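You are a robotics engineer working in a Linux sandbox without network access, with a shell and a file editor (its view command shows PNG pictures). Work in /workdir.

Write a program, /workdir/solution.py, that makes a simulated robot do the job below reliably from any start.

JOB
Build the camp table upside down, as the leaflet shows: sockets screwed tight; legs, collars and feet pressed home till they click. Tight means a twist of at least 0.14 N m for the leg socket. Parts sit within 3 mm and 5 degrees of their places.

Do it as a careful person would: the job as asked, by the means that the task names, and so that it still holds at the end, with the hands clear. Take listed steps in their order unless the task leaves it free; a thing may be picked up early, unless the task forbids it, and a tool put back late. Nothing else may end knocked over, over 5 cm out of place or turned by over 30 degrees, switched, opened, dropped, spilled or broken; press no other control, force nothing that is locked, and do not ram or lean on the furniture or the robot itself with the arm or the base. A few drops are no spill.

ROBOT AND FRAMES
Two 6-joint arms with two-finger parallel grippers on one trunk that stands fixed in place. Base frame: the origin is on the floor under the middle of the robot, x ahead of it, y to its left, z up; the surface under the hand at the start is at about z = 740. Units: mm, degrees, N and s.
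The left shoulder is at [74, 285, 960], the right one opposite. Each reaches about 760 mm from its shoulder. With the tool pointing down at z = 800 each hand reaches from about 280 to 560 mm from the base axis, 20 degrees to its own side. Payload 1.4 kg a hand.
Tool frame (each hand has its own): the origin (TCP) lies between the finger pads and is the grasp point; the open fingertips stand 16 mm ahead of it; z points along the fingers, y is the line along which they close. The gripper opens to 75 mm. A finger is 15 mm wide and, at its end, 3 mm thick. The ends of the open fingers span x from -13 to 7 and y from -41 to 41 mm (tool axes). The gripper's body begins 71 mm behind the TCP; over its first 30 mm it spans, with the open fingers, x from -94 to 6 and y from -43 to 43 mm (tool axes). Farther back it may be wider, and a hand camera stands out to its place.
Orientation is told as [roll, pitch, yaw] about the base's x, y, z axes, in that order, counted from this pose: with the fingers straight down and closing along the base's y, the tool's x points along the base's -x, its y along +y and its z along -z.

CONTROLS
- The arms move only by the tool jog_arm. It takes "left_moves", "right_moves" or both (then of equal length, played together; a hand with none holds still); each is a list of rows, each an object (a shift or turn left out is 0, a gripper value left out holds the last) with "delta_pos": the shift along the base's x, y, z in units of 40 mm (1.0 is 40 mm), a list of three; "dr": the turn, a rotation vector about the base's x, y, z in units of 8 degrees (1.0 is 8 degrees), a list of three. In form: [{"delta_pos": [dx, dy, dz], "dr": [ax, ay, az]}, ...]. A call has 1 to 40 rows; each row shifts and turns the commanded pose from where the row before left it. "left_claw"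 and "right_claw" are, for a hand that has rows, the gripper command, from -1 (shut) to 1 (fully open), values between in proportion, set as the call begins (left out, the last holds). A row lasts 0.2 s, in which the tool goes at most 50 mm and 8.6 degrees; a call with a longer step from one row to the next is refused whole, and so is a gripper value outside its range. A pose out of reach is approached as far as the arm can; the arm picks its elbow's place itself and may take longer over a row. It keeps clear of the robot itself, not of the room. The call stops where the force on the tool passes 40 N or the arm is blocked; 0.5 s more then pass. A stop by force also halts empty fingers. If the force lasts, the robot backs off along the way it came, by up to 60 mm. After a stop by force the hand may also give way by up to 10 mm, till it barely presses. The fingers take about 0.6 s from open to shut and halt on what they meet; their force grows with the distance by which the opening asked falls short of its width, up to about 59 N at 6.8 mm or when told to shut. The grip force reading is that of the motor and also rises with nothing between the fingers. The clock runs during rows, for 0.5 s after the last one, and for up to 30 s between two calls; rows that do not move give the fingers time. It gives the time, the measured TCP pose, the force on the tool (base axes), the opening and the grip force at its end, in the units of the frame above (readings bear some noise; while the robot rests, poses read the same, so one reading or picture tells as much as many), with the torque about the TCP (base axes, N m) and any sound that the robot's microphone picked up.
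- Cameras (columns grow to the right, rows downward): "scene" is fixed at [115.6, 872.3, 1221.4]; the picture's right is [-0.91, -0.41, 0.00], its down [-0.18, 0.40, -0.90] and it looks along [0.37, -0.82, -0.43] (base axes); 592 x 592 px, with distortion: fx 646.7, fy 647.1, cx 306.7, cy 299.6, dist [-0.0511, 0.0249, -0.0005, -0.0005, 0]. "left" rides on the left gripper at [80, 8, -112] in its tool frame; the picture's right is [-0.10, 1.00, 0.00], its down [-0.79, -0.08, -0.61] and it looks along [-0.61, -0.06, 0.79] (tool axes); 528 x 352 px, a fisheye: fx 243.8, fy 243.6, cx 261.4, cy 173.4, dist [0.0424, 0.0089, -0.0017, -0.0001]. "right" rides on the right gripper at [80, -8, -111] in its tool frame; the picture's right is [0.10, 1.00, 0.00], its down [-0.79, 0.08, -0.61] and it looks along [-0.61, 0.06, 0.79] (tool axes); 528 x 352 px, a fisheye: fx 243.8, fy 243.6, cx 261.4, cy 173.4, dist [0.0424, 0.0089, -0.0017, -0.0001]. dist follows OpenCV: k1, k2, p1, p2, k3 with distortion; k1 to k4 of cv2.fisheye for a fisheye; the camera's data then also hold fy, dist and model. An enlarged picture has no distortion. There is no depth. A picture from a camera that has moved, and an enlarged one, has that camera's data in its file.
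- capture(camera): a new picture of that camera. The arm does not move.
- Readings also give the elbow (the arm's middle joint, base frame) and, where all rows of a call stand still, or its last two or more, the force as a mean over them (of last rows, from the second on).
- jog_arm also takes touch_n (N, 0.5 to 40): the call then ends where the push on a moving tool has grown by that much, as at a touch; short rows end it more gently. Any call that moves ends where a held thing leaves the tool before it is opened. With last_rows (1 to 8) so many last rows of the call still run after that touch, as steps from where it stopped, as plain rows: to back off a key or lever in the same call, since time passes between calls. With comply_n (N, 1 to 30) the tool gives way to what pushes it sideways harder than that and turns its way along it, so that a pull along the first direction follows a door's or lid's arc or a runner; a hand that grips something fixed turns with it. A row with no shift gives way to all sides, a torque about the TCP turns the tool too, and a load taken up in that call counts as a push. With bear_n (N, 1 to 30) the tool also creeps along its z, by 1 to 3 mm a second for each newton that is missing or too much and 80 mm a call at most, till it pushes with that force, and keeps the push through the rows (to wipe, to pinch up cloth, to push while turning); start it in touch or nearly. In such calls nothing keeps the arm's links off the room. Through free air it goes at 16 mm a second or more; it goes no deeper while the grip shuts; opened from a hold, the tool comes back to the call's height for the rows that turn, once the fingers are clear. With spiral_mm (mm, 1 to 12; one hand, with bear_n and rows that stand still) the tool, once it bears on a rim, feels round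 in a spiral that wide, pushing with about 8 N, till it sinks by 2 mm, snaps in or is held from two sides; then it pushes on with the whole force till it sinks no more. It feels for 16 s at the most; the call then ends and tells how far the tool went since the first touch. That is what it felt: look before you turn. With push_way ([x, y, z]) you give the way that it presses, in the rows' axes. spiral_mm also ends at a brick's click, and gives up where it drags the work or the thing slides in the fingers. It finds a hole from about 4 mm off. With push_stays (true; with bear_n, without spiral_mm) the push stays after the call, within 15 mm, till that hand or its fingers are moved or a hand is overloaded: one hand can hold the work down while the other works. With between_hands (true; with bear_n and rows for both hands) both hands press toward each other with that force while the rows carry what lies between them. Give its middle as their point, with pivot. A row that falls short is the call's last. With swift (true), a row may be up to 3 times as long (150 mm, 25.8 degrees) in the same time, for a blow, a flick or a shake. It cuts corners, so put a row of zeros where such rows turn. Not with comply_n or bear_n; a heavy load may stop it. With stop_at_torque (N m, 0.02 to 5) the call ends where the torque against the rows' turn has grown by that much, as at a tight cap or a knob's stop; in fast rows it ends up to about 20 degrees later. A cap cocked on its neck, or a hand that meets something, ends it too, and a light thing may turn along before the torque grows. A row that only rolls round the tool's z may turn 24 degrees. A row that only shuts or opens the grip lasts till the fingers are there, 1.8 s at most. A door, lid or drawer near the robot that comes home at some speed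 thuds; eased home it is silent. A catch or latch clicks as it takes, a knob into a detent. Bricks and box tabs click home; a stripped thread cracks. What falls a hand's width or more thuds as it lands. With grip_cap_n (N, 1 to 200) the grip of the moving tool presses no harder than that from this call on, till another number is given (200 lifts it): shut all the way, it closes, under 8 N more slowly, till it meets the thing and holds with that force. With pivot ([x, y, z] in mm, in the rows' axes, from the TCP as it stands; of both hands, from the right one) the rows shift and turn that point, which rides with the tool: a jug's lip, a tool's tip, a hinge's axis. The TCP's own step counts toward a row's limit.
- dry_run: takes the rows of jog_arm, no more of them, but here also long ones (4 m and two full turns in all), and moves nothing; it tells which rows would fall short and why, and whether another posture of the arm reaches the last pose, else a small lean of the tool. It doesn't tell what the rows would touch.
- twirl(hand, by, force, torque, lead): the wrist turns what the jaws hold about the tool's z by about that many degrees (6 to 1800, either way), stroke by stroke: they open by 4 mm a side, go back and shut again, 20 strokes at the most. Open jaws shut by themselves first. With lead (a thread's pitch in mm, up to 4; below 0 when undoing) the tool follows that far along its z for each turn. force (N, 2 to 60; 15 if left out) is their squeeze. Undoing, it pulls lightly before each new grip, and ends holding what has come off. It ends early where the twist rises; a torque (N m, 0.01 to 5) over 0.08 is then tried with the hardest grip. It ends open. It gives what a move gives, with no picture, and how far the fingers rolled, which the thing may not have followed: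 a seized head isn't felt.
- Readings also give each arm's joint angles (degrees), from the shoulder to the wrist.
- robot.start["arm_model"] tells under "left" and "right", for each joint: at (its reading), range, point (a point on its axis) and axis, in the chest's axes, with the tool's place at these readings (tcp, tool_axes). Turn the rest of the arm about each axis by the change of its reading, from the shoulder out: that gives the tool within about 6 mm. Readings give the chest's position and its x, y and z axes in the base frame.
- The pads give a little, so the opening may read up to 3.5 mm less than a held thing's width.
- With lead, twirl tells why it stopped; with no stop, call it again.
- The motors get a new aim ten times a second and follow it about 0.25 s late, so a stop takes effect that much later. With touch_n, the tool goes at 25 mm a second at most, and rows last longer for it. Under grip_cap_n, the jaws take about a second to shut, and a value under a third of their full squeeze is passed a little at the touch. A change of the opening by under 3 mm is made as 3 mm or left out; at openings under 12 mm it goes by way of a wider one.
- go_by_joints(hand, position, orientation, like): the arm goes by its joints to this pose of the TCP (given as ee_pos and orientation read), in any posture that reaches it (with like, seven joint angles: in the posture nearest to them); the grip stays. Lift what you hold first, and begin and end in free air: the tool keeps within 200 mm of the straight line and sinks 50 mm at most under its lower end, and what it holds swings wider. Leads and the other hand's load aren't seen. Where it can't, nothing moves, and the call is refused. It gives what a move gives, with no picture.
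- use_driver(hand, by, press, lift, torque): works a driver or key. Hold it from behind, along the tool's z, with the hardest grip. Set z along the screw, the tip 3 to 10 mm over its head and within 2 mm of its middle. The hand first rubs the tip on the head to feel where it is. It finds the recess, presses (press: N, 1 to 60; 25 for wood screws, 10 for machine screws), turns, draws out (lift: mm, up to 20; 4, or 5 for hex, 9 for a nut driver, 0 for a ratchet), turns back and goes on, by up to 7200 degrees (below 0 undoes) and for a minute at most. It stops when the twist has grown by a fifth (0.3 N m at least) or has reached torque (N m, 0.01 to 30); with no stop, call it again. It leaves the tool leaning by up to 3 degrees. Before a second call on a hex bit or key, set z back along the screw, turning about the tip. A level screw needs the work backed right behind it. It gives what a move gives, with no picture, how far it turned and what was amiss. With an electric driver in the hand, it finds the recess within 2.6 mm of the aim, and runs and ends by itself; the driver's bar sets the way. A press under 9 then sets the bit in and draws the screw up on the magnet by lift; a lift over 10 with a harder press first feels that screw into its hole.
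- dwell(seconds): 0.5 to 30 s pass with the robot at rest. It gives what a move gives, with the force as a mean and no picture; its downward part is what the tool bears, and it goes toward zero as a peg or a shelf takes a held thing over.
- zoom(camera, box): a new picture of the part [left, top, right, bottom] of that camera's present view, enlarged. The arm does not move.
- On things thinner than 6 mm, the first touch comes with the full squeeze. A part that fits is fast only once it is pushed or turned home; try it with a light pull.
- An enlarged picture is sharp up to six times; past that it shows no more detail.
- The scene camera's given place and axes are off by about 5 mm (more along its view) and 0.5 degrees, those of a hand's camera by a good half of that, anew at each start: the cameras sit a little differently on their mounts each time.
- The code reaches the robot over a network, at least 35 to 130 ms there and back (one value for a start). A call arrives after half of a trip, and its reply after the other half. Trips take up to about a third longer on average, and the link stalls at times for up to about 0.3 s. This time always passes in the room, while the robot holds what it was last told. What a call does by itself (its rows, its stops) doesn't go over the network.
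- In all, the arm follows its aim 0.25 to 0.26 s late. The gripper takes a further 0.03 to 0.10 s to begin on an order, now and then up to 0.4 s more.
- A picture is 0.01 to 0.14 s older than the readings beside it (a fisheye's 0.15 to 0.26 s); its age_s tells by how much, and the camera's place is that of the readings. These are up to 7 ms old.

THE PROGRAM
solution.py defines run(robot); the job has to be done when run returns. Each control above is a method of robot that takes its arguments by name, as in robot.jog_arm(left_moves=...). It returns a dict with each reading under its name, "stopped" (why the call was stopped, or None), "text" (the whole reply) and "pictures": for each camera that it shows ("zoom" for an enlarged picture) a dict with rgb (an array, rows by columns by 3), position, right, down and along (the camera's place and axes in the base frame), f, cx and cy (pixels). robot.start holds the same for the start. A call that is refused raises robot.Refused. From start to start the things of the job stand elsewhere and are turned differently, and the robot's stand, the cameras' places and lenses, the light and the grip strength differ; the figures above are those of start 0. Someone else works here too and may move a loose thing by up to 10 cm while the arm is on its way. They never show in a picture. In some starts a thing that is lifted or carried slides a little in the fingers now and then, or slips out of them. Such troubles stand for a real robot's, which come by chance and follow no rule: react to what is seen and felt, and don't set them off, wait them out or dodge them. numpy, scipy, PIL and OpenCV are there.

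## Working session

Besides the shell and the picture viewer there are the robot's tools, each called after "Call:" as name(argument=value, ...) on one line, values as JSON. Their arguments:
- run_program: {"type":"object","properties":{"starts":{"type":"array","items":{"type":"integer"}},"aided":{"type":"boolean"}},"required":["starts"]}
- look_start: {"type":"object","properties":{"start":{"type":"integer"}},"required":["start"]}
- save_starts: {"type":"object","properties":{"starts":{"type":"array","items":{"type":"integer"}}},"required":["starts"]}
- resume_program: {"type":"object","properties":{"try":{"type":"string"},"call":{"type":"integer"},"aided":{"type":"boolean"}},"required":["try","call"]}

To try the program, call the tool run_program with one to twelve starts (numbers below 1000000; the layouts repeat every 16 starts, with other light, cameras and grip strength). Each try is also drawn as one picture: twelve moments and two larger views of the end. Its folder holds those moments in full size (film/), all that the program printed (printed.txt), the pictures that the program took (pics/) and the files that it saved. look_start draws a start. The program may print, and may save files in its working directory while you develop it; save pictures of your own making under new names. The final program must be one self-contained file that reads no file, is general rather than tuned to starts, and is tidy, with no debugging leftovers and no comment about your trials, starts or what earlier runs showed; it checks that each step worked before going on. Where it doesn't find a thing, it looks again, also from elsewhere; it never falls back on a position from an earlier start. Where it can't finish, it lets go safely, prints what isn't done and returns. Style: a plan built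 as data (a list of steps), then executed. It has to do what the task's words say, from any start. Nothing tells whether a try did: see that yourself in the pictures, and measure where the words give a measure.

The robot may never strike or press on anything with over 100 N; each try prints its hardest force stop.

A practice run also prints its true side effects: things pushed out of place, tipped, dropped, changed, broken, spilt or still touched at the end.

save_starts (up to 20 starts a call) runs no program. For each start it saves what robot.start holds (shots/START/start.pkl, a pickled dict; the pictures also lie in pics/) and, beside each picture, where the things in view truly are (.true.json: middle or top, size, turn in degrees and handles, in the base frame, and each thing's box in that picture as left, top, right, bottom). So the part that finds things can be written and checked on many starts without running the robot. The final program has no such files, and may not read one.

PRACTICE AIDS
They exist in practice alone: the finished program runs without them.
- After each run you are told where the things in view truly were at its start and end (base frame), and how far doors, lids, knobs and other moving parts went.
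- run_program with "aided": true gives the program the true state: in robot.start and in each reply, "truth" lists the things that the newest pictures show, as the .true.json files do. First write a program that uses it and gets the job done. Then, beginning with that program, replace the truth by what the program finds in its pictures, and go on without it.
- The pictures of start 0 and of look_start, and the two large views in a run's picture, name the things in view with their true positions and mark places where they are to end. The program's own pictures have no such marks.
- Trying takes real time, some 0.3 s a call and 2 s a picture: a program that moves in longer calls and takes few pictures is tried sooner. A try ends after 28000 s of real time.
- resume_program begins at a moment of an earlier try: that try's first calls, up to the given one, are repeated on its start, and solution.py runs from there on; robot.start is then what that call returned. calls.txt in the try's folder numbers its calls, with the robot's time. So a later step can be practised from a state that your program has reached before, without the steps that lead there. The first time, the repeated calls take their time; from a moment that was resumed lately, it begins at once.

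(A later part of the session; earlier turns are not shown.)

```bash
cd /workdir; cat src/a_geo.py src/b_shapes.py
```

```text
"""Builds the camp table upside down: sockets, legs, braces, collars and feet.

The hand cameras calibrate the arms against the board and the table top, and measure every
part before it is gripped, in the fingers and where it ends up. A small planner picks hand,
grip and path, and sets a part down in between where one grip can't do the move.
Lengths are in mm, angles in degrees, poses are 4x4 matrices in the robot's base frame.
"""
import functools
import itertools
import math
from dataclasses import dataclass, field

import cv2
import numpy as np
from scipy.ndimage import gaussian_filter1d, maximum_filter1d
from scipy.sparse.csgraph import dijkstra
from scipy.spatial.distance import cdist
from scipy.spatial.transform import Rotation

cv2.setNumThreads(1)


class Setback(Exception):
    """An attempt didn't work out; looking again and retrying may help."""


# ---------------------------------------------------------------- rigid motion

EX, EY, UP = np.eye(3)


def norm(v):
    return np.sqrt(np.sum(np.square(v), axis=-1))


def unit(v):
    v = np.asarray(v, float)
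    return v / np.maximum(norm(v), 1e-12)[..., None]


def rotation(vector):
    return Rotation.from_rotvec(vector, degrees=True).as_matrix()


def rotvec(matrix):
    return Rotation.from_matrix(matrix).as_rotvec(degrees=True)


def pose(turn=np.eye(3), at=(0, 0, 0)):
    turn, at = np.asarray(turn, float), np.asarray(at, float)
    out = np.zeros(np.broadcast_shapes(turn.shape[:-2], at.shape[:-1]) + (4, 4))
    out[..., :3, :3], out[..., :3, 3], out[..., 3, 3] = turn, at, 1
    return out


def shift(x=0.0, y=0.0, z=0.0):
    return pose(at=(x, y, z))


def spin(axis, degrees):
    return pose(rotation(np.multiply.outer(np.asarray(degrees, float), axis)))


def inverse(frame):
    back = np.swapaxes(frame[..., :3, :3], -1, -2)
    return pose(back, -(back @ frame[..., :3, 3:])[..., 0])


def carry(frame, points):
    return np.asarray(points, float) @ frame[:3, :3].T + frame[:3, 3]


def moved(frame, by):
    return pose(frame[..., :3, :3], frame[..., :3, 3] + by)


def nudged(frame, twist):
    """Turns a frame about its own origin and shifts it, both in base axes."""
    return pose(rotation(twist[:3]) @ frame[:3, :3], frame[:3, 3] + twist[3:])


def twist_between(start, end):
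    turn = rotvec(end[..., :3, :3] @ np.swapaxes(start[..., :3, :3], -1, -2))
    return np.concatenate([turn, end[..., :3, 3] - start[..., :3, 3]], -1)


def angle(a, b):
    return np.degrees(np.arccos(np.clip(np.sum(unit(a) * unit(b), -1), -1, 1)))


def swing(a, b):
    """The shortest turn that takes direction a to direction b."""
    return unit(np.cross(a, b)) * angle(a, b)


def pointing(heading, tilt, at):
    """A tool pose: fingers down, then tilted toward the heading."""
    return pose(at=at) @ spin(UP, heading) @ spin(EY, 180 - np.asarray(tilt, float))


# ---------------------------------------------------------------- arm kinematics

HANDS = ("left", "right")
SIDE = {"left": -1.0, "right": 1.0}
MOUNT = {"left": np.array([60.0, 300.0, 960.0]), "right": np.array([60.0, -300.0, 960.0])}
SHOULDER, UPPER_ARM, FOREARM, WRIST = 20.0, 264.0, math.hypot(245, 60), 74.0
FOREARM_BEND = math.atan2(60, 245)
TOOL_OFFSET, TOOL_LENGTH = 44.0, 166.3
JOINT_LOW = np.array([-148.0, -88.0, 22.0, -88.0, 2.0, -118.0])
JOINT_HIGH = np.array([148.0, 118.0, 175.0, 88.0, 178.0, 118.0])
JOINT_STIFFNESS = np.array([80.0, 80.0, 80.0, 10.0, 10.0, 10.0])


def chain(hand, joints):
    """Tool pose, and a point on each joint's axis with that axis."""
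    q = np.radians(joints)[..., None]
    side = SIDE[hand]
    yaw = side * q[..., 0, :]
    out = np.cos(yaw) * EX + np.sin(yaw) * EY
    across = np.cos(yaw) * EY - np.sin(yaw) * EX

    def leaning(t):
        return np.sin(t) * out + np.cos(t) * UP

    pitch = q[..., 1, :] + q[..., 2, :] + q[..., 3, :]
    mount = MOUNT[hand] + 0 * out
    shoulder = mount + SHOULDER * out
    elbow = shoulder + UPPER_ARM * leaning(q[..., 1, :])
    wrist = elbow + FOREARM * leaning(q[..., 1, :] + q[..., 2, :] - FOREARM_BEND)
    cross = wrist + WRIST * leaning(pitch)
    back = leaning(pitch + math.pi / 2)
    sway, roll = side * (math.pi / 2 - q[..., 4, :]), side * q[..., 5, :]
    z = np.cos(sway) * leaning(pitch) + np.sin(sway) * across
    x = np.cos(roll) * back + np.sin(roll) * np.cross(z, back)
    tool = pose(np.stack([x, np.cross(z, x), z], -1), cross + TOOL_LENGTH * z + TOOL_OFFSET * x)
    points = np.stack([mount, shoulder, elbow, wrist, cross, cross], -2)
    axes = np.stack([side * UP + 0 * out, across, across, across, side * back, side * z], -2)
    return tool, points, axes


def forward(hand, joints):
    return chain(hand, joints)[0]


def backward(hand, tool):
    """Joint angles for tool poses; they lie outside the limits where a pose is out of reach."""
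    side = SIDE[hand]
    x, z = tool[..., :3, 0], tool[..., :3, 2]
    cross = tool[..., :3, 3] - TOOL_LENGTH * z - TOOL_OFFSET * x - MOUNT[hand]
    out = unit(cross * [1, 1, 0])
    sway = np.arcsin(np.clip(np.sum(z * np.cross(UP, out), -1), -1, 1))
    pitch = np.arctan2(np.sum(z * out, -1), z[..., 2]) % (2 * math.pi)
    far = np.sum(cross * out, -1) - SHOULDER - WRIST * np.sin(pitch)
    high = cross[..., 2] - WRIST * np.cos(pitch)
    cosine = (far**2 + high**2 - UPPER_ARM**2 - FOREARM**2) / (2 * UPPER_ARM * FOREARM)
    bend = np.arccos(np.clip(cosine, -1, 1))
    lift = np.arctan2(far, high) - np.arctan2(FOREARM * np.sin(bend), UPPER_ARM + FOREARM * np.cos(bend))
    back = np.cos(pitch)[..., None] * out - np.sin(pitch)[..., None] * UP
    roll = np.arctan2(np.sum(x * np.cross(z, back), -1), np.sum(x * back, -1))
    elbow = bend + FOREARM_BEND
    return np.degrees(np.stack([side * np.arctan2(out[..., 1], out[..., 0]), lift, elbow,
                                pitch - lift - elbow, math.pi / 2 - side * sway, side * roll], -1))


def joint_room(joints):
    """Degrees left to the nearest joint limit."""
    return np.minimum(joints - JOINT_LOW, JOINT_HIGH - joints).min(-1)


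def wind_up(hand, joints, force, at):
    """How far the soft joints must be aimed beyond where they stand to exert a force at a point."""
    _, points, axes = chain(hand, joints)
    torques = np.sum(axes * np.cross((at[..., None, :] - points) / 1000, force), -1)
    return np.degrees(torques / JOINT_STIFFNESS)


def weight_torques(hand, joints):
    """Rough gravity load (N m) on the shoulder, the elbow and the two wrist joints."""
    tool, points, axes = chain(hand, joints)
    masses = np.triu(np.tile([1.0, 0.9, 0.75, 0.7], (4, 1)))
    ends = np.concatenate([points[..., 2:5, :], points[..., 4:5, :] + 140 * tool[..., None, :3, 2]], -2)
    levers = masses @ ((points[..., 1:5, :] + ends) / 2) - masses.sum(1)[:, None] * points[..., 1:5, :]
    return np.sum(np.cross(levers, -9.81e-3 * UP) * axes[..., 1:5, :], -1)


# ---------------------------------------------------------------- the kit and the hands

# Heights are counted from the board's face, places from the middle of the board or the top.
BOARD_HALF, BOARD_THICK = np.array([155.0, 418.5]), 11.0
BOARD_HEIGHT = 740 + BOARD_THICK
TABLE_LOW, TABLE_HIGH = np.array([-200.0, -620.0]), np.array([450.0, 620.0])
TOP_HALF, TOP_THICK = np.array([115.0, 160.0]), 5.0
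CORNERS = [(85.0, -130.0), (85.0, 130.0), (-85.0, -130.0), (-85.0, 130.0)]
CUPS = [(115.0, -212.0 - 57 * k) for k in range(4)]
CRADLES = [("short brace", 211.0), ("short brace", 269.0), ("long brace", 327.0), ("long brace", 385.0)]
LEAFLET = (shift(170, 0, -BOARD_THICK) @ spin(EY, 25), (0, -235, 0), (200, 235, 340))
RING = np.stack([np.cos(np.arange(48) * math.pi / 24), np.sin(np.arange(48) * math.pi / 24)], -1)


def lathe(material, profile, frame=np.eye(4)):
    """Convex pieces (material, vertices) of a turned shape given as (radius, height) pairs."""
    rings = [carry(frame, np.c_[r * RING, np.full(len(RING), z)]) for r, z in profile]
    return [(material, np.vstack(pair)) for pair in zip(rings, rings[1:])]


def block(low, high):
    return np.array(list(itertools.product(*zip(low, high))), float)


@dataclass
class Shape:
    """Convex pieces for vision, cylinders for collisions, and what matters for gripping it.

    The bands (from, to, diameter) lie along z; in a brace, whose eyes lie a rod's length to each
    side, along x. The tilts are those in which it rests on a level surface.
    """
    pieces: list
    cylinders: list
    height: float
    bands: list = ()
    rod: float = 0.0
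    symmetries: np.ndarray = field(default_factory=lambda: spin(UP, np.arange(0, 360, 10)))
    tilts: tuple = (0,)

    @property
    def middle(self):
        return np.array([0, 0, self.height / 2])

    @property
    def vertices(self):
        return np.vstack([vertices for _, vertices in self.pieces])


def turned(profiles, steps, bands=(), **more):
    pieces = [piece for material, profile in profiles for piece in lathe(material, profile)]
    cylinders = [((0, 0, low), (0, 0, high), diameter / 2) for low, high, diameter in steps]
    return Shape(pieces, cylinders, steps[-1][1], bands or steps, **more)


def brace_shape(half):
    pieces = lathe("steel", [(3.5, z) for z in np.linspace(25 - half, half - 25, 5)], shift(z=5) @ spin(EY, 90))
    cylinders = [((25 - half, 0, 5), (half - 25, 0, 5), 3.5)]
    for end in (-1, 1):
        pieces += lathe("dark", [(11.3, 0), (12, 0.7), (12, 9.3), (11.3, 10)], shift(x=end * half))
        pieces.append(("dark", block((end * (half - 25), -5, 0.5), (end * (half - 11), 5, 9.5))))
        cylinders.append(((end * half, 0, 0), (end * half, 0, 10), 12))
        cylinders.append(((end * (half - 25), 0, 5), (end * (half - 11), 0, 5), 6))
    return Shape(pieces, cylinders, 10, [(26 - half, half - 26, 7)], half, spin(UP, [0, 180]))


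SHAPES = {
    "socket": turned([("dark", [(14.85, 0), (14.85, 14), (12, 20.3), (12, 39.4), (11.5, 40)])],
                     [(0, 16, 30), (16, 20, 27), (20, 40, 24)], [(0, 14, 30), (20, 40, 24)], tilts=(0, 96.4, 180)),
    "leg": turned([("orange", [(6.5, 0), (8, 1.5), (8, 45), (8, 87.5), (7.5, 88)]),
                   ("steel", [(6, 88), (6, 125), (6, 158), (4.5, 160)])],
                  [(0, 88, 16), (88, 160, 12)], tilts=(90,)),
    "collar": turned([("blue", [(10.4, 0), (11, 0.6), (11, 11.4), (10.4, 12)])], [(0, 12, 22)], tilts=(0, 90)),
    "foot": turned([("dark", [(10.1, 0), (10.1, 12.6), (11.5, 17.6), (11.5, 21), (9.8, 22.7)])],
                   [(0, 14, 20.2), (14, 22.7, 23)], [(15.5, 22, 23)], tilts=(0, 85.4, 180)),
    "long brace": brace_shape(130),
    "short brace": brace_shape(85),
    "stud": turned([("steel", [(3.9, 0), (3.9, 11), (3, 12)])], [(0, 12, 8)]),
    "cup": turned([("steel", [(13, 0), (13, 22)])], [(0, 22, 26)]),
}


def resting(kind, tilt, heading, at):
    """The pose of a part that rests at this tilt, its middle over a point of a level surface."""
    shape = SHAPES[kind]
    frame = spin(UP, heading) @ spin(EY, tilt) @ shift(*-shape.middle)
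    return moved(frame, at - UP * carry(frame, shape.vertices)[:, 2].min())


# Cross sections of a finger from its tip back: z, least x, and its thickness at the front and back edges.
FINGER = [(16, -5.6, 2.7, 2.7), (-11.4, -25.4, 7.6, 5), (-35, -39.3, 17.2, 10), (-53, -68, 25, 18), (-63, -94, 26, 22)]


def finger_pieces(width, sections=FINGER):
    """Both fingers as convex pieces in the tool frame."""
    rings = [np.array([(7, 0, z), (x, 0, z), (7, front, z), (x, back, z)]) + [0, width / 2, 0]
             for z, x, front, back in sections]
    return [np.vstack(pair) * [1, side, 1] for side in (1, -1) for pair in zip(rings, rings[1:])]


def hand_pieces(width):
    half = max(45, width / 2 + 26)
    body = [block((-94, -half, -74), (7, half, -63)), block((-94, -43, -101), (7, 43, -74))]
    body += [vertices for _, vertices in lathe("dark", [(31, -200), (31, -101)], shift(x=-TOOL_OFFSET))]
    return finger_pieces(width) + body


# Where the parts belong on the top, and how far each travels from first touch to home.
LEG_FLOOR = 14.0
SEATS = {"socket": (0, 12), "leg": (LEG_FLOOR, 40 - LEG_FLOOR), "long brace": (LEG_FLOOR + 88, 72),
         "short brace": (LEG_FLOOR + 98, 62), "collar": (LEG_FLOOR + 108, 52), "foot": (LEG_FLOOR + 146, 14)}


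def corners_of(kind, slot):
    return [slot, slot + (1 if kind == "long brace" else 2)] if SHAPES[kind].rod else [slot]


def home(kind, slot):
    x, y = CORNERS[slot]
    height = TOP_THICK + SEATS[kind][0]
    if kind == "long brace":
        return shift(x, 0, height) @ spin(UP, 90)
    return shift(x * (kind != "short brace"), y, height)
```

```bash
cd /workdir; cat src/c_vision.py src/d_belief.py
```

```text
# ---------------------------------------------------------------- pictures and edges


def camera_pose(picture):
    u, _, v = np.linalg.svd(np.c_[picture["right"], picture["down"], picture["along"]])
    return pose(u @ v, picture["position"])


class View:
    """A picture, the best estimate of where it was taken from, and the pixels the robot hides."""

    def __init__(self, picture, frame):
        self.lens = {key: value for key, value in picture.items() if key != "rgb"}
        self.frame = frame
        self.rgb = picture["rgb"]
        self.image = cv2.GaussianBlur(self.rgb.astype(np.float32), (0, 0), 0.7)
        self.hidden = np.zeros(self.rgb.shape[:2], np.uint8)
        if self.lens.get("model") == "fisheye":
            rows, columns = np.indices(self.hidden.shape)
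            self.hidden[np.hypot(columns - self.lens["cx"], rows - self.lens["cy"]) > self.rgb.shape[1] / 2] = 1

    def project(self, points):
        return lens_pixels(self.lens, (np.asarray(points, float) - self.frame[:3, 3]) @ self.frame[:3, :3])

    def distance(self, point):
        return norm(np.asarray(point) - self.frame[:3, 3])

    def on_level(self, pixels, height):
        """Where the rays through these pixels meet a level plane."""
        rays = lens_rays(self.lens, pixels) @ self.frame[:3, :3].T
        return self.frame[:3, 3] + rays * ((height - self.frame[2, 3]) / np.minimum(rays[..., 2:], -1e-3))

    def sample(self, image, pixels, outside=0):
        grid = np.clip(pixels, -9999, 9999).astype(np.float32)
        return cv2.remap(image, grid[..., 0], grid[..., 1], cv2.INTER_LINEAR,
                         borderMode=cv2.BORDER_CONSTANT, borderValue=outside)

    def sees(self, points):
        return self.sample(self.hidden, self.project(points).reshape(1, -1, 2), 1)[0] == 0

    def hide(self, vertices, margin=0.0):
        """Masks a convex body, grown by a margin in mm."""
        local = (vertices - self.frame[:3, 3]) @ self.frame[:3, :3]
        if self.lens.get("model") == "fisheye":
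            a, b = np.triu_indices(len(local[::1 + len(local) // 12]), 1)
            few = local[::1 + len(local) // 12]
            local = np.vstack([local, (few[a] + few[b]) / 2])
        local = local[local[:, 2] > 0.2 * norm(local)]
        if len(local) > 2:
            pixels = np.clip(lens_pixels(self.lens, local), -5000, 5000)
            hull = cv2.convexHull(np.round(pixels).astype(np.int32))
            cv2.fillConvexPoly(self.hidden, hull, 1)
            grow = int(2 * margin * self.lens["f"] / norm(local).max())
            cv2.polylines(self.hidden, [hull], True, 1, max(1, grow))


def fisheye_gain(k, t):
    return 1 + t**2 * (k[0] + t**2 * (k[1] + t**2 * (k[2] + t**2 * k[3])))


def radial_gain(k, r2):
    return 1 + r2 * (k[0] + r2 * (k[1] + r2 * k[4]))


def lens_pixels(lens, local):
    flat, depth = local[..., :2], local[..., 2:]
    if lens.get("model") == "fisheye":
        t = np.arctan2(norm(flat)[..., None], depth)
        flat = unit(flat) * t * fisheye_gain(lens["dist"], np.minimum(t, 1.6))
    else:
        flat = flat / np.maximum(depth, 1e-3)
        if lens.get("model"):
            flat = flat * radial_gain(lens["dist"], np.minimum(norm(flat)[..., None] ** 2, 1.5))
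    return flat * [lens["f"], lens.get("fy", lens["f"])] + [lens["cx"], lens["cy"]]


def lens_rays(lens, pixels):
    seen = (np.asarray(pixels, float) - [lens["cx"], lens["cy"]]) / [lens["f"], lens.get("fy", lens["f"])]
    flat = seen
    for _ in range(6 if lens.get("model") else 0):
        r = norm(flat)[..., None]
        flat = seen / (fisheye_gain(lens["dist"], r) if lens["model"] == "fisheye" else radial_gain(lens["dist"], r**2))
    r = norm(flat)[..., None]
    if lens.get("model") == "fisheye":
        return np.concatenate([unit(flat) * np.sin(r), np.cos(r)], -1)
    return unit(np.concatenate([flat, np.ones_like(r)], -1))


TINTS = {"green": np.array([-1, 2, -1]) / 0.14, "mat": np.array([-1, 0, 1]) / 0.14,
         "blue": np.array([-1, 0, 1]) / 0.18, "orange": np.array([1, -1, 0]) / 0.14}


def tint(colour, material):
    """About 1 or more where a colour is that of the material rather than grey."""
    return (colour @ TINTS[material]) / (colour.sum(-1) + 25)


def contrast(material, inside, outside):
    """From 0 to 1: how much a step in colour looks like the rim of this material."""
    steps = np.log((outside + 8) / (inside + 8))
    if material == "dark":
        value = np.maximum(steps.mean(-1), -0.35 * steps.mean(-1)) / 0.25
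    elif material == "steel":
        value = norm(steps) / 0.4
    else:
        value = tint(inside, material) - tint(outside, material)
    return np.clip(1.25 * value - 0.25, 0, 1)


@dataclass
class Outline:
    """Points of a model's outline with their outward normals in the picture."""
    points: np.ndarray
    normals: np.ndarray
    materials: np.ndarray

    def only(self, keep):
        return Outline(self.points[keep], self.normals[keep], self.materials[keep])

    def slopes(self, view, centre):
        """Pixels moved along each normal for a twist of the points about a centre."""
        here = view.project(self.points)
        by_shift = np.stack([np.sum((view.project(self.points + 0.1 * axis) - here) * self.normals, -1)
                             for axis in np.eye(3)], -1) / 0.1
        return np.c_[np.radians(np.cross(self.points - centre, by_shift)), by_shift]


def silhouette(view, pieces, frame, spacing=5.0):
    """The visible outline of a shape made of convex pieces."""
    cover = np.zeros_like(view.hidden)
    points, normals, materials = [], [], []
    for material, vertices in pieces:
        corners = carry(frame, vertices)
        pixels = np.clip(view.project(corners), -3000, 3000)
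        loop = cv2.convexHull(pixels.astype(np.float32), returnPoints=False)[:, 0]
        cv2.fillConvexPoly(cover, np.round(pixels[loop] * 16).astype(np.int32), 1, shift=4)
        ahead = np.roll(loop, -1)
        run = pixels[ahead] - pixels[loop]
        ends = np.cumsum(norm(run))
        marks = np.arange(min(spacing, ends[-1]) / 2, ends[-1], spacing)
        k = np.searchsorted(ends, marks)
        back = ((ends[k] - marks) / np.maximum(norm(run[k]), 1e-9))[:, None]
        points.append(corners[ahead[k]] * (1 - back) + corners[loop[k]] * back)
        normals.append(unit(np.c_[run[k, 1], -run[k, 0]]))
        materials += [material] * len(k)
    line = Outline(np.vstack(points), np.vstack(normals), np.array(materials))
    if not len(line.points):
        return line
    beyond = view.project(line.points) + 1.8 * line.normals
    return line.only((view.sample(cover, beyond[None], 1)[0] == 0) & view.sees(line.points))


def straight_edges(view, frame, runs, spacing):
    """The visible outline of straight edges given as (start, end, outward, material)."""
    points, alongs, outwards, materials = [], [], [], []
    for start, end, outward, material in runs:
        count = int(math.dist(start, end) / spacing) + 1
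        points.append(carry(frame, np.linspace(start, end, count)))
        alongs.append(np.tile(frame[:3, :3] @ unit(np.subtract(end, start)), (count, 1)))
        outwards.append(np.tile(frame[:3, :3] @ outward, (count, 1)))
        materials += [material] * count
    points = np.vstack(points)
    here = view.project(points)
    along = unit(view.project(points + np.vstack(alongs)) - here)
    normals = np.c_[along[:, 1], -along[:, 0]]
    normals *= np.sign(np.sum((view.project(points + np.vstack(outwards)) - here) * normals, -1))[:, None]
    apart = norm(np.diff(here, axis=0, prepend=here[:1] + 99))
    spaced = np.diff(np.floor(np.cumsum(np.minimum(apart, 4)) / 4), prepend=-1) > 0
    return Outline(points, normals, np.array(materials)).only(view.sees(points) & spaced)


def scan(view, line, reach):
    """Edges found along each normal within a reach in pixels: their offsets and strengths."""
    offsets = np.arange(-reach - 4, reach + 5, dtype=float)
    grid = view.project(line.points)[:, None] + line.normals[:, None] * offsets[:, None]
    along = line.normals[:, None, ::-1] * [1, -1]
    colour = sum(view.sample(view.image, grid + step * along) for step in (-1.6, 0, 1.6)) / 3
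    blind = maximum_filter1d(view.sample(view.hidden, grid, 1), 7, axis=1)[:, 4:-4]
    slope = norm(gaussian_filter1d(colour, 0.7, axis=1, order=1))
    before, peak, after = slope[:, 3:-5], slope[:, 4:-4], slope[:, 5:-3]
    inside, outside = (colour[:, 1:-7] + colour[:, 2:-6]) / 2, (colour[:, 6:-2] + colour[:, 7:-1]) / 2
    strength = np.zeros(peak.shape)
    for material in set(line.materials):
        rows = line.materials == material
        strength[rows] = contrast(material, inside[rows], outside[rows])
    strength *= (peak > before) & (peak >= after) & (blind == 0)
    strength *= np.clip(2.5 * peak / (maximum_filter1d(peak, 7, axis=1) + 1e-6) - 1, 0, 1)
    bend = np.minimum(before - 2 * peak + after, -1e-6)
    return offsets[4:-4] + np.clip(0.5 * (before - after) / bend, -0.5, 0.5), strength


def best_guess(slopes, strength, mean, covariance, rng):
    """Cross-entropy search for the change that puts most outline points on an edge."""
    reach = strength.shape[1] // 2
    rows = np.arange(len(slopes))
    weight = np.linalg.inv(covariance)
    centre, spread = mean, covariance
    for _ in range(5):
        blur = max(1.0, 0.25 * math.sqrt(np.mean(np.sum(slopes @ spread * slopes, -1))))
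        table = gaussian_filter1d(maximum_filter1d(strength, 1 + 2 * int(blur), axis=1), blur / 2, axis=1)
        guesses = centre + rng.standard_normal((300, len(mean))) @ np.linalg.cholesky(spread).T
        guesses[0] = centre
        columns = np.clip(np.rint(guesses @ slopes.T).astype(int) + reach, 0, 2 * reach)
        merit = 60 * table[rows, columns].mean(-1) - 0.5 * np.sum((guesses - mean) @ weight * (guesses - mean), -1)
        elite = guesses[np.argsort(-merit)[:15]]
        centre, spread = elite[:5].mean(0), 0.7 * np.cov(elite.T) + 0.2 * spread
    return elite[0]


def align(outlines, covariance, noise, rounds=3):
    """Fits a model's parameters to the edges in some pictures.

    outlines(x) lists (view, outline, slopes) for parameters x, whose prior is zero with this
    covariance. Returns x, its covariance, and how well each outline point is matched.
    """
    rng = np.random.default_rng(0)
    weight = np.linalg.inv(covariance)
    x, final, matched = np.zeros(len(covariance)), covariance, np.zeros(0)
    for turn in range(rounds):
        seen = [entry for entry in outlines(x) if len(entry[2])]
        if not seen:
            return x, covariance, np.zeros(0)
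        slopes = np.vstack([entry[2] for entry in seen])
        doubt = covariance * 0.06**turn
        spread = math.sqrt(np.percentile(np.sum(slopes @ doubt * slopes, -1), 80))
        scans = [scan(view, line, int(np.clip(3 * spread, 5, 70))) for view, line, _ in seen]
        offsets, strength = (np.vstack(part) for part in zip(*scans))
        step = best_guess(slopes, strength, np.zeros(len(x)), doubt, rng) if spread > 1.5 else np.zeros(len(x))
        rows = np.arange(len(slopes))
        for tolerance in (3.0, 2.0, 1.5, 1.0, 1.0):
            closeness = strength * np.exp(-0.5 * ((offsets - (slopes @ step)[:, None]) / tolerance) ** 2)
            k = closeness.argmax(1)
            matched = closeness[rows, k]
            pull = slopes.T * matched / noise**2
            final = np.linalg.inv(pull @ slopes + weight)
            step = final @ (pull @ offsets[rows, k] - weight @ x)
        x = x + step
    return x, final, strength[rows, k] * (np.abs(offsets[rows, k] - slopes @ step) < 2)


@dataclass
class Fit:
    frame: np.ndarray
    covariance: np.ndarray
    matched: np.ndarray

    @property
    def quality(self):
        return float(self.matched.sum() / max(len(self.matched), 12))


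def doubt(turns, shifts, axes=np.eye(3)):
    """The covariance of a twist, from standard deviations about and along the given axes."""
    both = np.kron(np.eye(2), axes)
    return both @ np.diag(np.r_[np.broadcast_to(turns, 3), np.broadcast_to(shifts, 3)] ** 2.0) @ both.T


def fit_shape(views, pieces, frame, covariance, pivot=(0, 0, 0), rounds=3):
    """Refines the pose of a shape from its silhouettes; the twist is about its pivot point."""
    start, back = frame @ shift(*pivot), shift(*np.negative(pivot))

    def outlines(x):
        centred = nudged(start, x)
        lines = [(view, silhouette(view, pieces, centred @ back)) for view in views]
        return [(view, line, line.slopes(view, centred[:3, 3])) for view, line in lines]

    x, final, matched = align(outlines, covariance, 1.5, rounds)
    return Fit(nudged(start, x) @ back, final, matched)


def rim_maps(view, material, shrink):
    """For twelve outward directions, how much each pixel of a shrunken picture looks like a rim."""
    small = cv2.resize(view.image, None, fx=1 / shrink, fy=1 / shrink, interpolation=cv2.INTER_AREA)
    blind = cv2.dilate(cv2.resize(view.hidden, small.shape[1::-1], interpolation=cv2.INTER_NEAREST), np.ones((3, 3)))
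    grid = np.moveaxis(np.indices(blind.shape, np.float32)[::-1], 0, -1)
    maps = []
    for direction in RING[::4].astype(np.float32):
        inside, outside, left, right = (cv2.remap(small, grid + step, None, cv2.INTER_LINEAR, borderMode=cv2.BORDER_REPLICATE)
                                        for step in (-direction, direction, direction[::-1] * np.float32([1, -1]),
                                                     direction[::-1] * np.float32([-1, 1])))
        across, along = norm(outside - inside), norm(right - left)
        strength = contrast(material, inside, outside) * np.clip(2 - 2.2 * along / (across + 1e-3), 0, 1)
        spread = cv2.GaussianBlur(cv2.dilate(strength.astype(np.float32), np.ones((3, 3))), (0, 0), 1.0)
        maps.append(np.where(blind, 0.3, spread))
    return np.array(maps, np.float32)


def search(view, guesses, reach):
    """Slides each guess (kind, pose) up to a reach in mm across the picture; lists (score, kind, pose), best first."""
    centre = carry(guesses[0][1], SHAPES[guesses[0][0]].middle)
    scale = norm(view.project(centre + view.frame[:3, 0]) - view.project(centre))
    shrink = max(1.0, scale / 1.5)
    far = int(reach * scale / shrink) + 1
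    maps = functools.cache(lambda material: np.pad(rim_maps(view, material, shrink), [(0, 0)] + [(far, far)] * 2,
                                                   constant_values=0.2))
    found = []
    for kind, frame in guesses:
        line = silhouette(view, SHAPES[kind].pieces, frame, 2.5 * shrink)
        pixels = np.clip((view.project(line.points) + 0.5) / shrink, 0, np.array(view.hidden.shape[::-1]) / shrink - 2)
        directions = np.rint(np.arctan2(line.normals[:, 1], line.normals[:, 0]) * 6 / math.pi).astype(int)
        scores = np.zeros((2 * far + 1, 2 * far + 1), np.float32)
        for material, direction, (u, v) in zip(line.materials, directions, pixels.astype(int)):
            scores += maps(material)[direction, v:v + 2 * far + 1, u:u + 2 * far + 1]
        step = (np.array(np.unravel_index(scores.argmax(), scores.shape))[::-1] - far) * shrink
        middle = carry(frame, SHAPES[kind].middle)
        there = view.on_level(view.project(middle) + step, middle[2])
        found.append((scores.max() / max(len(pixels), 20), kind, moved(frame, there - middle)))
    return sorted(found, key=lambda entry: -entry[0])


# ---------------------------------------------------------------- where hands, board and top truly are


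def rim_runs(half, corner, height, material, eye=None):
    """The straight edges of a slab's outline; sides that face the eye count at their foot."""
    runs = []
    for axis, sign in itertools.product((0, 1), (-1, 1)):
        outward, along = sign * np.eye(3)[axis], np.eye(3)[1 - axis] * (half[1 - axis] - corner)
        middle = outward * half[axis] + UP * (0 if eye is not None and eye @ outward > half[axis] else height)
        runs.append((middle - along, middle + along, outward, material))
    return runs


class Belief:
    """A Kalman filter over each arm's errors and the poses of the board and the table top.

    An arm's errors are: joint offsets, sag under weight, its mount, its camera's seat, and
    play in the joints, which only holds near the posture in which it was seen.
    """

    SPREADS = {"offset": [1.0, 1.5, 1.5, 2.0, 1.5, 2.0], "sag": [0.15, 0.3, 1.0, 1.0],
               "mount": [0.5, 0.8, 0.3, 5.0, 5.0, 4.0], "seat": [0.5, 0.5, 0.5, 4.0, 4.0, 5.0],
               "play": [0.08, 0.06, 0.06, 0.15, 0.15, 0.2]}
    PLAY_RANGE = 40.0

    def __init__(self, seats):
        self.seats, self.eyes = seats, dict(seats)
        self.last = {hand: np.zeros(6) for hand in HANDS}
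        self.slots, spreads = {}, []
        entries = [((hand, name), values) for hand in HANDS for name, values in self.SPREADS.items()]
        for key, values in entries + [("board", [3.0, 20.0, 20.0, 4.0]), ("top", [2.0, 15.0, 15.0])]:
            self.slots[key] = np.arange(len(values)) + len(spreads)
            spreads += values
        self.state, self.covariance = np.zeros(len(spreads)), np.diag(np.square(spreads))

    def begin(self, top):
        """Starts from a rough yaw and place of the top, which lies in the middle of the board."""
        self.state[self.slots["board"]], self.state[self.slots["top"]] = top, top[:3]

    def value(self, *key):
        return self.state[self.slots[key if len(key) > 1 else key[0]]]

    @property
    def board(self):
        return pose(at=self.value("board")[1:]) @ spin(UP, self.value("board")[0])

    @property
    def top(self):
        return pose(at=np.r_[self.value("top")[1:], self.value("board")[3]]) @ spin(UP, self.value("top")[0])

    def corner(self, index):
        return self.top @ shift(*CORNERS[index], TOP_THICK)

    def kept(self, hand, joints):
        return np.exp(-norm(joints - self.last[hand]) / self.PLAY_RANGE)

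    def camera(self, hand, joints):
        bent = joints + self.value(hand, "offset") + self.kept(hand, joints)[..., None] * self.value(hand, "play")
        bent[..., 1:5] += self.value(hand, "sag") * weight_torques(hand, joints)
        mount, seat = pose(at=MOUNT[hand]), self.value(hand, "seat")
        return (nudged(mount, self.value(hand, "mount")) @ inverse(mount) @ forward(hand, bent)
                @ self.seats[hand] @ pose(rotation(seat[:3]), seat[3:]))

    def tool(self, hand, joints):
        return self.camera(hand, joints) @ inverse(self.eyes[hand])

    def joints_for(self, hand, tool, rounds=4):
        """The joint readings at which the fingers truly are at these poses."""
        joints = backward(hand, tool)
        for _ in range(rounds):
            joints = backward(hand, tool @ inverse(self.tool(hand, joints)) @ forward(hand, joints))
        return joints

    def guess_joints(self, hand, tool):
        """The same within a few degrees, but quickly."""
        return backward(hand, tool) - self.value(hand, "offset")

    def loosen(self, key, spreads):
        """Notes that the board or the top may have been pushed."""
        slots = self.slots[key][:3]
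        self.covariance[slots, slots] += np.square(spreads)

    def arrive(self, hand, joints):
        kept, slots = self.kept(hand, joints) * 0.97, self.slots[hand, "play"]
        self.state[slots] *= kept
        self.covariance[slots] *= kept
        self.covariance[:, slots] *= kept
        self.covariance[slots, slots] += (1 - kept**2) * np.square(self.SPREADS["play"])
        self.last[hand] = joints

    def sensitivity(self, hand, joints, camera):
        """How the camera's twist and the poses of board and top depend on the state."""
        _, points, axes = chain(hand, joints)
        by_joint = np.c_[axes, np.radians(np.cross(axes, camera[:3, 3] - points))].T
        out = np.zeros((13, len(self.state)))
        out[:6, self.slots[hand, "offset"]] = out[:6, self.slots[hand, "play"]] = by_joint
        out[:6, self.slots[hand, "sag"]] = by_joint[:, 1:5] * weight_torques(hand, joints)
        by_mount = np.eye(6)
        by_mount[3:, :3] = np.radians(np.cross(np.eye(3), camera[:3, 3] - MOUNT[hand])).T
        out[:6, self.slots[hand, "mount"]] = by_mount
        out[:6, self.slots[hand, "seat"]] = np.kron(np.eye(2), camera[:3, :3])
        out[6:, np.r_[self.slots["board"], self.slots["top"]]] = np.eye(7)
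        return out

    def observe(self, view, hand, joints, fixed=()):
        """Corrects the state from the outlines of the board, the top and the shapes fixed on it.

        Sets the view's pose and returns the share of the top's outline that was matched.
        """
        self.arrive(hand, joints)
        camera, board, top = self.camera(hand, joints), self.board, self.top
        link = self.sensitivity(hand, joints, camera)
        prior = link @ self.covariance @ link.T + np.diag(np.square([0.04] * 3 + [0.15] * 3 + [0.03] + [0.15] * 3
                                                                    + [0.03, 0.1, 0.1]))
        on_top = []

        def outlines(x):
            view.frame = nudged(camera, x[:6])
            new_board, new_top = nudged(board, np.r_[0, 0, x[6:10]]), nudged(top, np.r_[0, 0, x[10:], x[9]])
            eye = carry(inverse(new_top), view.frame[:3, 3])
            lines = [straight_edges(view, new_board, rim_runs(BOARD_HALF, 5, 0, "mat"), 8),
                     straight_edges(view, new_top, rim_runs(TOP_HALF, 14, TOP_THICK, "green", eye), 5)]
            lines += [silhouette(view, pieces, new_top @ place, 7) for pieces, place in fixed]
            entries = []
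            for k, line in enumerate(lines):
                slopes = np.zeros((len(line.points), 13))
                slopes[:, :6] = -line.slopes(view, view.frame[:3, 3])
                own = line.slopes(view, (new_top if k else new_board)[:3, 3])
                slopes[:, [10, 11, 12, 9] if k else [6, 7, 8, 9]] = own[:, 2:]
                entries.append((view, line, slopes))
            on_top[:] = [k > 0 for k, line in enumerate(lines) for _ in line.points]
            return entries

        x, final, matched = align(outlines, prior, 1.0)
        view.frame = camera
        if matched.sum() < max(15, 0.3 * len(matched)):
            return 0.0
        gain = self.covariance @ link.T @ np.linalg.inv(prior)
        self.state = self.state + gain @ x
        self.covariance = self.covariance - gain @ (prior - final) @ gain.T
        self.covariance = (self.covariance + self.covariance.T) / 2
        view.frame = nudged(camera, x[:6])
        return float(matched[on_top].sum() / max(sum(on_top), 12))


def find_top(views, height):
    """A rough yaw and place of the green top: the rectangle that best covers what looks green."""
    cell = 6.0
    xs, ys = np.arange(0, 1000, cell), np.arange(-700, 700, cell)
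    ground = np.stack(np.broadcast_arrays(xs[:, None], ys[None], height + TOP_THICK), -1)
    votes = np.zeros(ground.shape[:2], np.float32)
    for view in views:
        pixels = view.project(ground)
        green = tint(view.sample(view.image, pixels), "green")
        votes += np.where(view.sample(view.hidden, pixels, 1) == 0, np.where(green > 0.9, 1, -0.7), 0)
    grid = np.stack(np.broadcast_arrays(np.arange(-36, 37)[:, None], np.arange(-36, 37)[None], 0), -1) * cell
    best = (0.0, None)
    for yaw in range(-45, 46, 3):
        inside = (np.abs(grid @ rotation(yaw * UP))[..., :2] < TOP_HALF).all(-1).astype(np.float32)
        merit = cv2.filter2D(votes, -1, inside / inside.sum(), borderType=cv2.BORDER_CONSTANT)
        i, j = np.unravel_index(merit.argmax(), merit.shape)
        if merit[i, j] > best[0]:
            best = (merit[i, j], np.array([yaw, xs[i], ys[j], height], float))
    return best[1] if best[0] > 0.2 else None
```

```bash
cd /workdir; cat src/e_arm.py src/f_world.py
```

```text
# ---------------------------------------------------------------- driving an arm and its camera

OPEN = 75.0


def read_pose(reply, hand):
    turn = Rotation.from_euler("xyz", reply[hand + "_orientation"], degrees=True).as_matrix()
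    return pose(turn @ np.diag([-1.0, 1.0, -1.0]), reply[hand + "_ee_pos"])


def between(start, end, count):
    twist = twist_between(start, end)
    return [nudged(start, twist * k / count) for k in range(1, count + 1)]


class Arm:
    """One arm. Its aim is the pose it would read if nothing pushed on it; its tool pose is the true one."""

    def __init__(self, robot, hand, belief):
        self.robot, self.hand, self.belief = robot, hand, belief
        self.reply, self.lens = robot.start, robot.start["pictures"][hand]
        self.aim = self.reading
        self.clicks = 0

    @property
    def reading(self):
        return read_pose(self.reply, self.hand)

    @property
    def joints(self):
        return backward(self.hand, self.reading)

    @property
    def tool(self):
        return self.belief.tool(self.hand, self.joints)

    @property
    def width(self):
        return self.reply[self.hand + "_grip_width"]

    def play(self, aims, rest=1, **options):
        """Moves the aim through these poses, a row each."""
        rows = []
        for aim in aims:
            for step in between(self.aim, aim, 1 + int(max(norm(twist_between(self.aim, aim).reshape(2, 3)) / (8, 45)))):
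                twist = twist_between(self.aim, step)
                rows.append({"delta_pos": (twist[3:] / 40).tolist(), "dr": (twist[:3] / 8).tolist()})
                self.aim = step
        rows += [{}] * rest
        for first in range(0, len(rows), 40):
            self.reply = self.robot.jog_arm(**{self.hand + "_moves": rows[first:first + 40]}, **options)
            self.clicks += "click" in self.reply["text"].lower()
            if self.reply["stopped"]:
                self.aim = self.reading
                raise Setback(f"the {self.hand} arm was stopped: {self.reply['stopped']}")

    def settle(self, goal, within=0.5, give=12.0):
        """Corrects for friction and sag until the readings show this pose, but pushes on nothing."""
        wound = np.zeros(6)
        for _ in range(6):
            self.aim = self.reading
            error = twist_between(self.aim, goal)
            if (norm(error.reshape(2, 3)) < (0.6 * within, within)).all():
                break
            if norm(wound[3:]) > give and norm(error[3:]) > 2:
                self.play([nudged(self.aim, -wound)])
                self.aim = self.reading
                raise Setback(f"something is in the {self.hand} hand's way")
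            self.play([goal], rest=0)
            wound += error
        self.aim = self.reading

    def follow(self, waypoints, pace=30.0):
        """Runs through joint angles, at so many mm a row."""
        aims, here = [], self.joints
        for there in waypoints:
            samples = forward(self.hand, np.linspace(here, there, 21))
            steps = twist_between(samples[:-1], samples[1:])
            count = 1 + int(20 * max(norm(steps[:, :3]).max() / 7, norm(steps[:, 3:]).max() / pace))
            aims += list(forward(self.hand, np.linspace(here, there, count + 1)[1:]))
            here = there
        self.play(aims)
        self.settle(aims[-1], 4.0, 30.0)

    def reading_for(self, tool):
        joints = self.belief.joints_for(self.hand, tool)
        if np.min(joint_room(joints)) < -1:
            raise Setback(f"a pose is out of the {self.hand} arm's reach")
        return forward(self.hand, joints)

    def slide(self, tool, pace=10.0, within=0.5):
        """Moves the tool straight to a true pose."""
        goal = self.reading_for(tool)
        twist = twist_between(self.aim, goal)
        self.play(between(self.aim, goal, 1 + int(max(norm(twist[:3]) / 5, norm(twist[3:]) / pace))), rest=0)
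        if within:
            self.settle(goal, within)

    def lower(self, tool, until):
        """Goes gently down to a height above this pose, or till it is held up; returns the height reached."""
        aimed = self.aim[2, 3] - self.reading[2, 3] + self.tool[2, 3] - tool[2, 3]
        while True:
            height = self.tool[2, 3] - tool[2, 3]
            if height < until + 0.5 or height - aimed > 10:
                return height
            step = np.clip(height - until, 2.5, 5 if height - aimed > 4 else 8)
            aimed -= step
            self.play([self.reading_for(moved(tool, aimed * UP))], rest=0)

    def ease(self):
        """Stops pushing."""
        self.play([self.reading])

    def pushing(self, tool, force):
        """The aim at which the tool, held up at this pose, presses straight down with a force."""
        joints = backward(self.hand, self.reading_for(tool))
        return forward(self.hand, joints + wind_up(self.hand, joints, -force * UP, forward(self.hand, joints)[:3, 3]))

    def grip(self, width):
        self.play([], rest=3, **{self.hand + "_claw": float(np.clip(2 * width / OPEN - 1, -1, 1))})

    def view(self, picture):
        view = View(picture, self.belief.camera(self.hand, self.joints))
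        for vertices in hand_pieces(self.width + 1):
            view.hide(carry(self.tool, vertices), 1.5)
        return view

    def capture(self):
        return self.view(self.robot.capture(camera=self.hand)["pictures"][self.hand])

    def zoom(self, points, margin=8):
        """An enlarged picture that shows these points."""
        camera = self.belief.camera(self.hand, self.joints)
        pixels = lens_pixels(self.lens, carry(inverse(camera), points))
        least = max(45, 60 * self.lens["f"] / norm(np.mean(points, 0) - camera[:3, 3]))
        size = np.array(self.lens["rgb"].shape[1::-1])
        half = np.minimum(max(least, np.ptp(pixels, axis=0).max() / 2 + margin), size / 2)
        middle = np.clip((pixels.min(0) + pixels.max(0)) / 2, half, size - half)
        box = [int(value) for value in np.r_[middle - half, middle + half]]
        return self.view(self.robot.zoom(camera=self.hand, box=box)["pictures"]["zoom"])

    def find_fingers(self):
        """Measures how the camera sits against the open fingers."""
        tips = finger_pieces(self.width, FINGER[:3])
        view = self.zoom(carry(self.tool, [(7, side * self.width / 2, z) for side in (-1, 1) for z in (16, -20)]))
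        view.frame, view.hidden[:] = self.belief.seats[self.hand], 0
        fit = fit_shape([view], [("dark", vertices) for vertices in tips], np.eye(4), doubt(0.1, 3))
        if fit.quality < 0.6:
            raise Setback(f"the {self.hand} fingers don't stand out in the picture")
        self.belief.eyes[self.hand] = inverse(fit.frame) @ view.frame


# ---------------------------------------------------------------- what stands where


@dataclass(eq=False)
class Part:
    """A part of the kit, with its pose relative to the board, the top or a hand."""
    kind: str
    base: str
    local: np.ndarray
    slot: int = None
    done: bool = False


def balls(points, radius):
    points = np.reshape(points, (-1, 3))
    return np.c_[points, np.full(len(points), radius)]


def spaced(start, end, step):
    return np.linspace(start, end, 2 + int(np.max(np.abs(np.subtract(end, start))) / step))


@functools.cache
def hand_balls(width):
    """Balls (x, y, z, radius) that cover the fingers, the gripper and its camera, in the tool frame."""
    sections, cover = np.array(FINGER)[::-1], []
    for z in (16, 12, 8, 3, -3, -11, -19, -27, -35, -44, -53, -58, -63):
        least, front, back = (np.interp(z, sections[:, 0], sections[:, k]) for k in (1, 2, 3))
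        step, radius = (5, 0) if z > -12 else (11, 2)
        face = np.vstack([spaced((7, 0, z), (least, 0, z), step), spaced((7, front, z), (least, back, z), step)])
        cover += [balls((face + [0, width / 2, 0]) * [1, side, 1], radius) for side in (1, -1)]
    half = max(43, width / 2 + 26) - 7
    for z in (-71, -93):
        cover.append(balls([(x, y, z) for x in spaced(-87, 0, 16) for y in spaced(-half, half, 16)], 11))
    cover.append(balls(spaced((-TOOL_OFFSET, 0, -120), (-TOOL_OFFSET, 0, -190), 25), 36))
    cover.append(balls(spaced((-10, 0, -128), (75, 0, -122), 12), 13))
    cover.append(balls([(87, -8, -120), (87, 8, -120)], 23))
    return np.vstack(cover)


@functools.cache
def part_balls(kind):
    cover = []
    for start, end, radius in SHAPES[kind].cylinders:
        axis = spaced(start, end, 7)
        thin = radius < 9
        cover.append(balls(axis if thin else axis[:, None] + np.c_[radius * RING[::4], np.zeros(12)], radius * thin))
    return np.vstack(cover)


def carry_balls(frames, cover):
    centres = cover[:, :3] @ np.swapaxes(frames[..., :3, :3], -1, -2) + frames[..., None, :3, 3]
    return np.concatenate([centres, np.broadcast_to(cover[:, 3:], centres.shape[:-1] + (1,))], -1)


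def link_balls(hand, joints):
    """Balls that cover the elbow, the forearm and the wrist."""
    _, points, axes = chain(hand, joints)
    elbow, wrist, cross = (points[..., k, :] for k in (2, 3, 4))
    centres = [elbow + share * (wrist - elbow) for share in np.linspace(0, 1, 6)]
    centres += [cross, cross - 62 * SIDE[hand] * axes[..., 4, :]]
    return np.concatenate([np.stack(centres, -2), np.full(elbow.shape[:-1] + (len(centres), 1), 48.0)], -1)


def signed_distance(beyond):
    return norm(np.maximum(beyond, 0)) + np.minimum(beyond.max(-1), 0)


class Obstacles:
    """Boxes (frame, low corner, high corner) and cylinders (start, end, radius)."""

    FAR = 25.0

    def __init__(self, boxes, cylinders):
        self.boxes = [(inverse(frame @ shift(*np.add(low, high) / 2)), np.subtract(high, low) / 2)
                      for frame, low, high in boxes]
        starts, ends, self.radii = (np.array(column, float) for column in zip(*cylinders))
        self.centres, self.axes, self.halves = (starts + ends) / 2, unit(ends - starts), norm(ends - starts) / 2

    def gap(self, covers):
        """The least distance from each set of balls to any obstacle, up to FAR."""
        gaps = np.full(len(covers), self.FAR)
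        for first in range(0, len(covers), 64):
            some = covers[first:first + 64].astype(np.float32)
            points, radii = some[..., :3].reshape(-1, 3), some[..., 3].ravel()
            least = np.full(len(points), self.FAR, np.float32)
            for back, half in self.boxes:
                beyond = np.abs(points @ back[:3, :3].T.astype(np.float32) + back[:3, 3].astype(np.float32)) - half
                near = np.flatnonzero(np.maximum(np.maximum(beyond[:, 0], beyond[:, 1]), beyond[:, 2]) < radii + self.FAR)
                least[near] = np.minimum(least[near], signed_distance(beyond[near]) - radii[near])
            reach = np.hypot(self.halves, self.radii) + self.FAR
            rows, k = np.nonzero(cdist(points, self.centres) < reach + radii[:, None])
            offset = points[rows] - self.centres[k]
            along = np.sum(offset * self.axes[k], -1)
            aside = norm(offset - along[:, None] * self.axes[k])
            distance = signed_distance(np.c_[aside - self.radii[k], np.abs(along) - self.halves[k]]) - radii[rows]
            np.minimum.at(least, rows, distance.astype(np.float32))
            gaps[first:first + 64] = least.reshape(len(some), -1).min(1)
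        return gaps


class World:
    def __init__(self, belief, arms):
        self.belief, self.arms = belief, arms
        self.parts = [Part("leg", "board", shift(*cup)) for cup in CUPS]
        self.parts += [Part(kind, "board", shift(0, y, 7)) for kind, y in CRADLES]

    def base(self, name):
        return self.arms[name].tool if name in HANDS else getattr(self.belief, name)

    def frame(self, part):
        return self.base(part.base) @ part.local

    def put(self, part, frame, base="board"):
        part.base, part.local = base, inverse(self.base(base)) @ frame

    def fitted(self, kind, slot):
        return next((part for part in self.parts if (part.kind, part.slot) == (kind, slot)), None)

    def level(self, points, radius=0.0):
        """The height of the highest surface within a radius of each point."""
        board, top = self.belief.board, self.belief.top
        on_top, on_board = ((np.abs(carry(inverse(frame), points)[..., :2]) < half + radius).all(-1)
                            for frame, half in ((top, TOP_HALF), (board, BOARD_HALF)))
        return board[2, 3] + np.where(on_top, TOP_THICK, np.where(on_board, 0, -BOARD_THICK))

    def rest(self, kind, frame):
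        """This pose, raised or lowered until the part touches what is under it."""
        corners = carry(frame, SHAPES[kind].vertices)
        corners = np.vstack([corners, (corners[len(RING):] + corners[:-len(RING)]) / 2])
        return moved(frame, UP * (self.level(corners) - corners[:, 2]).max())

    def loose(self, kind):
        return [part for part in self.parts if part.kind == kind and part.slot is None]

    def held(self, hand):
        return next((part for part in self.parts if part.base == hand), None)

    def mask(self, view, skip=(), within=np.inf):
        """Hides the known things, as far as they are within a distance of the camera."""
        bodies = [carry(self.belief.board @ LEAFLET[0], block(*LEAFLET[1:]))]
        bodies += [carry(frame, vertices[::1 + len(vertices) // 16]) for kind, frame in self.things(skip, True)
                   for _, vertices in SHAPES[kind].pieces]
        for arm in self.arms.values():
            bodies += [ball[:3] + block((-35,) * 3, (35,) * 3) for ball in link_balls(arm.hand, arm.joints)[:6]]
        for vertices in bodies:
            if view.distance(vertices.mean(0)) < within:
                view.hide(vertices, 2.5)

    def things(self, skip=(), held=False):
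        """Shapes and poses of the cups, the bare studs and the parts."""
        things = [("cup", self.belief.board @ shift(*cup)) for cup in CUPS]
        things += [("stud", self.belief.corner(k)) for k in range(4) if not self.fitted("socket", k) and k not in skip]
        return things + [(part.kind, self.frame(part)) for part in self.parts
                         if part not in skip and (held or part.base not in HANDS)]

    def obstacles(self, hand=None, skip=None, surfaces=True):
        board, top = self.belief.board, self.belief.top
        boxes = [(board @ LEAFLET[0], *LEAFLET[1:]),
                 (board, (-900, -900, -500), (900, TABLE_LOW[1] + 10, 900)),
                 (np.eye(4), (-100, -440, 800), (170, 440, 880))]
        if surfaces:
            boxes += [(board, (TABLE_LOW[0], -900, -90), (900, 900, -BOARD_THICK)),
                      (board, (*-BOARD_HALF, -20), (*BOARD_HALF, 0)), (top, (*-TOP_HALF, -9), (*TOP_HALF, TOP_THICK))]
        cylinders = [(*carry(frame, [start, end]), radius) for kind, frame in self.things([skip])
                     for start, end, radius in SHAPES[kind].cylinders]
        cylinders += [(*carry(top, [(x, -100, TOP_THICK), (x, 100, TOP_THICK)]), 3.5) for x in (-43, 43)]
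        cylinders += [(*carry(board, [(x, y, 0), (x, y, 14)]), 9) for kind, y in CRADLES
                      for x in (18 - SHAPES[kind].rod, SHAPES[kind].rod - 18)]
        for other in self.arms.values():
            if hand and other.hand != hand:
                points, tool = chain(other.hand, other.joints)[1], other.tool
                cylinders += [(points[k], points[k + 1] + 40 * unit(points[k + 1] - points[k]), 65) for k in (1, 2, 3)]
                cylinders += [(*carry(tool, [(-44, 0, -200), (-30, 0, 20)]), 100), (*carry(tool, [(0, 0, -120), (115, 0, -120)]), 40)]
        return Obstacles(boxes, cylinders)

    def gaps(self, obstacles, hand, joints, width, load=None, spare=0.0):
        """Clearances of an arm in these postures; load is the kind and tool-frame pose of what it holds."""
        cover = hand_balls(round(width))
        cover = cover + np.outer(cover[:, 3] > 0, [0, 0, 0, spare])
        if load:
            cover = np.vstack([cover, carry_balls(load[1], part_balls(load[0]))])
        tools = self.belief.tool(hand, joints)
        return obstacles.gap(np.concatenate([carry_balls(tools, cover), link_balls(hand, joints)], -2))
```

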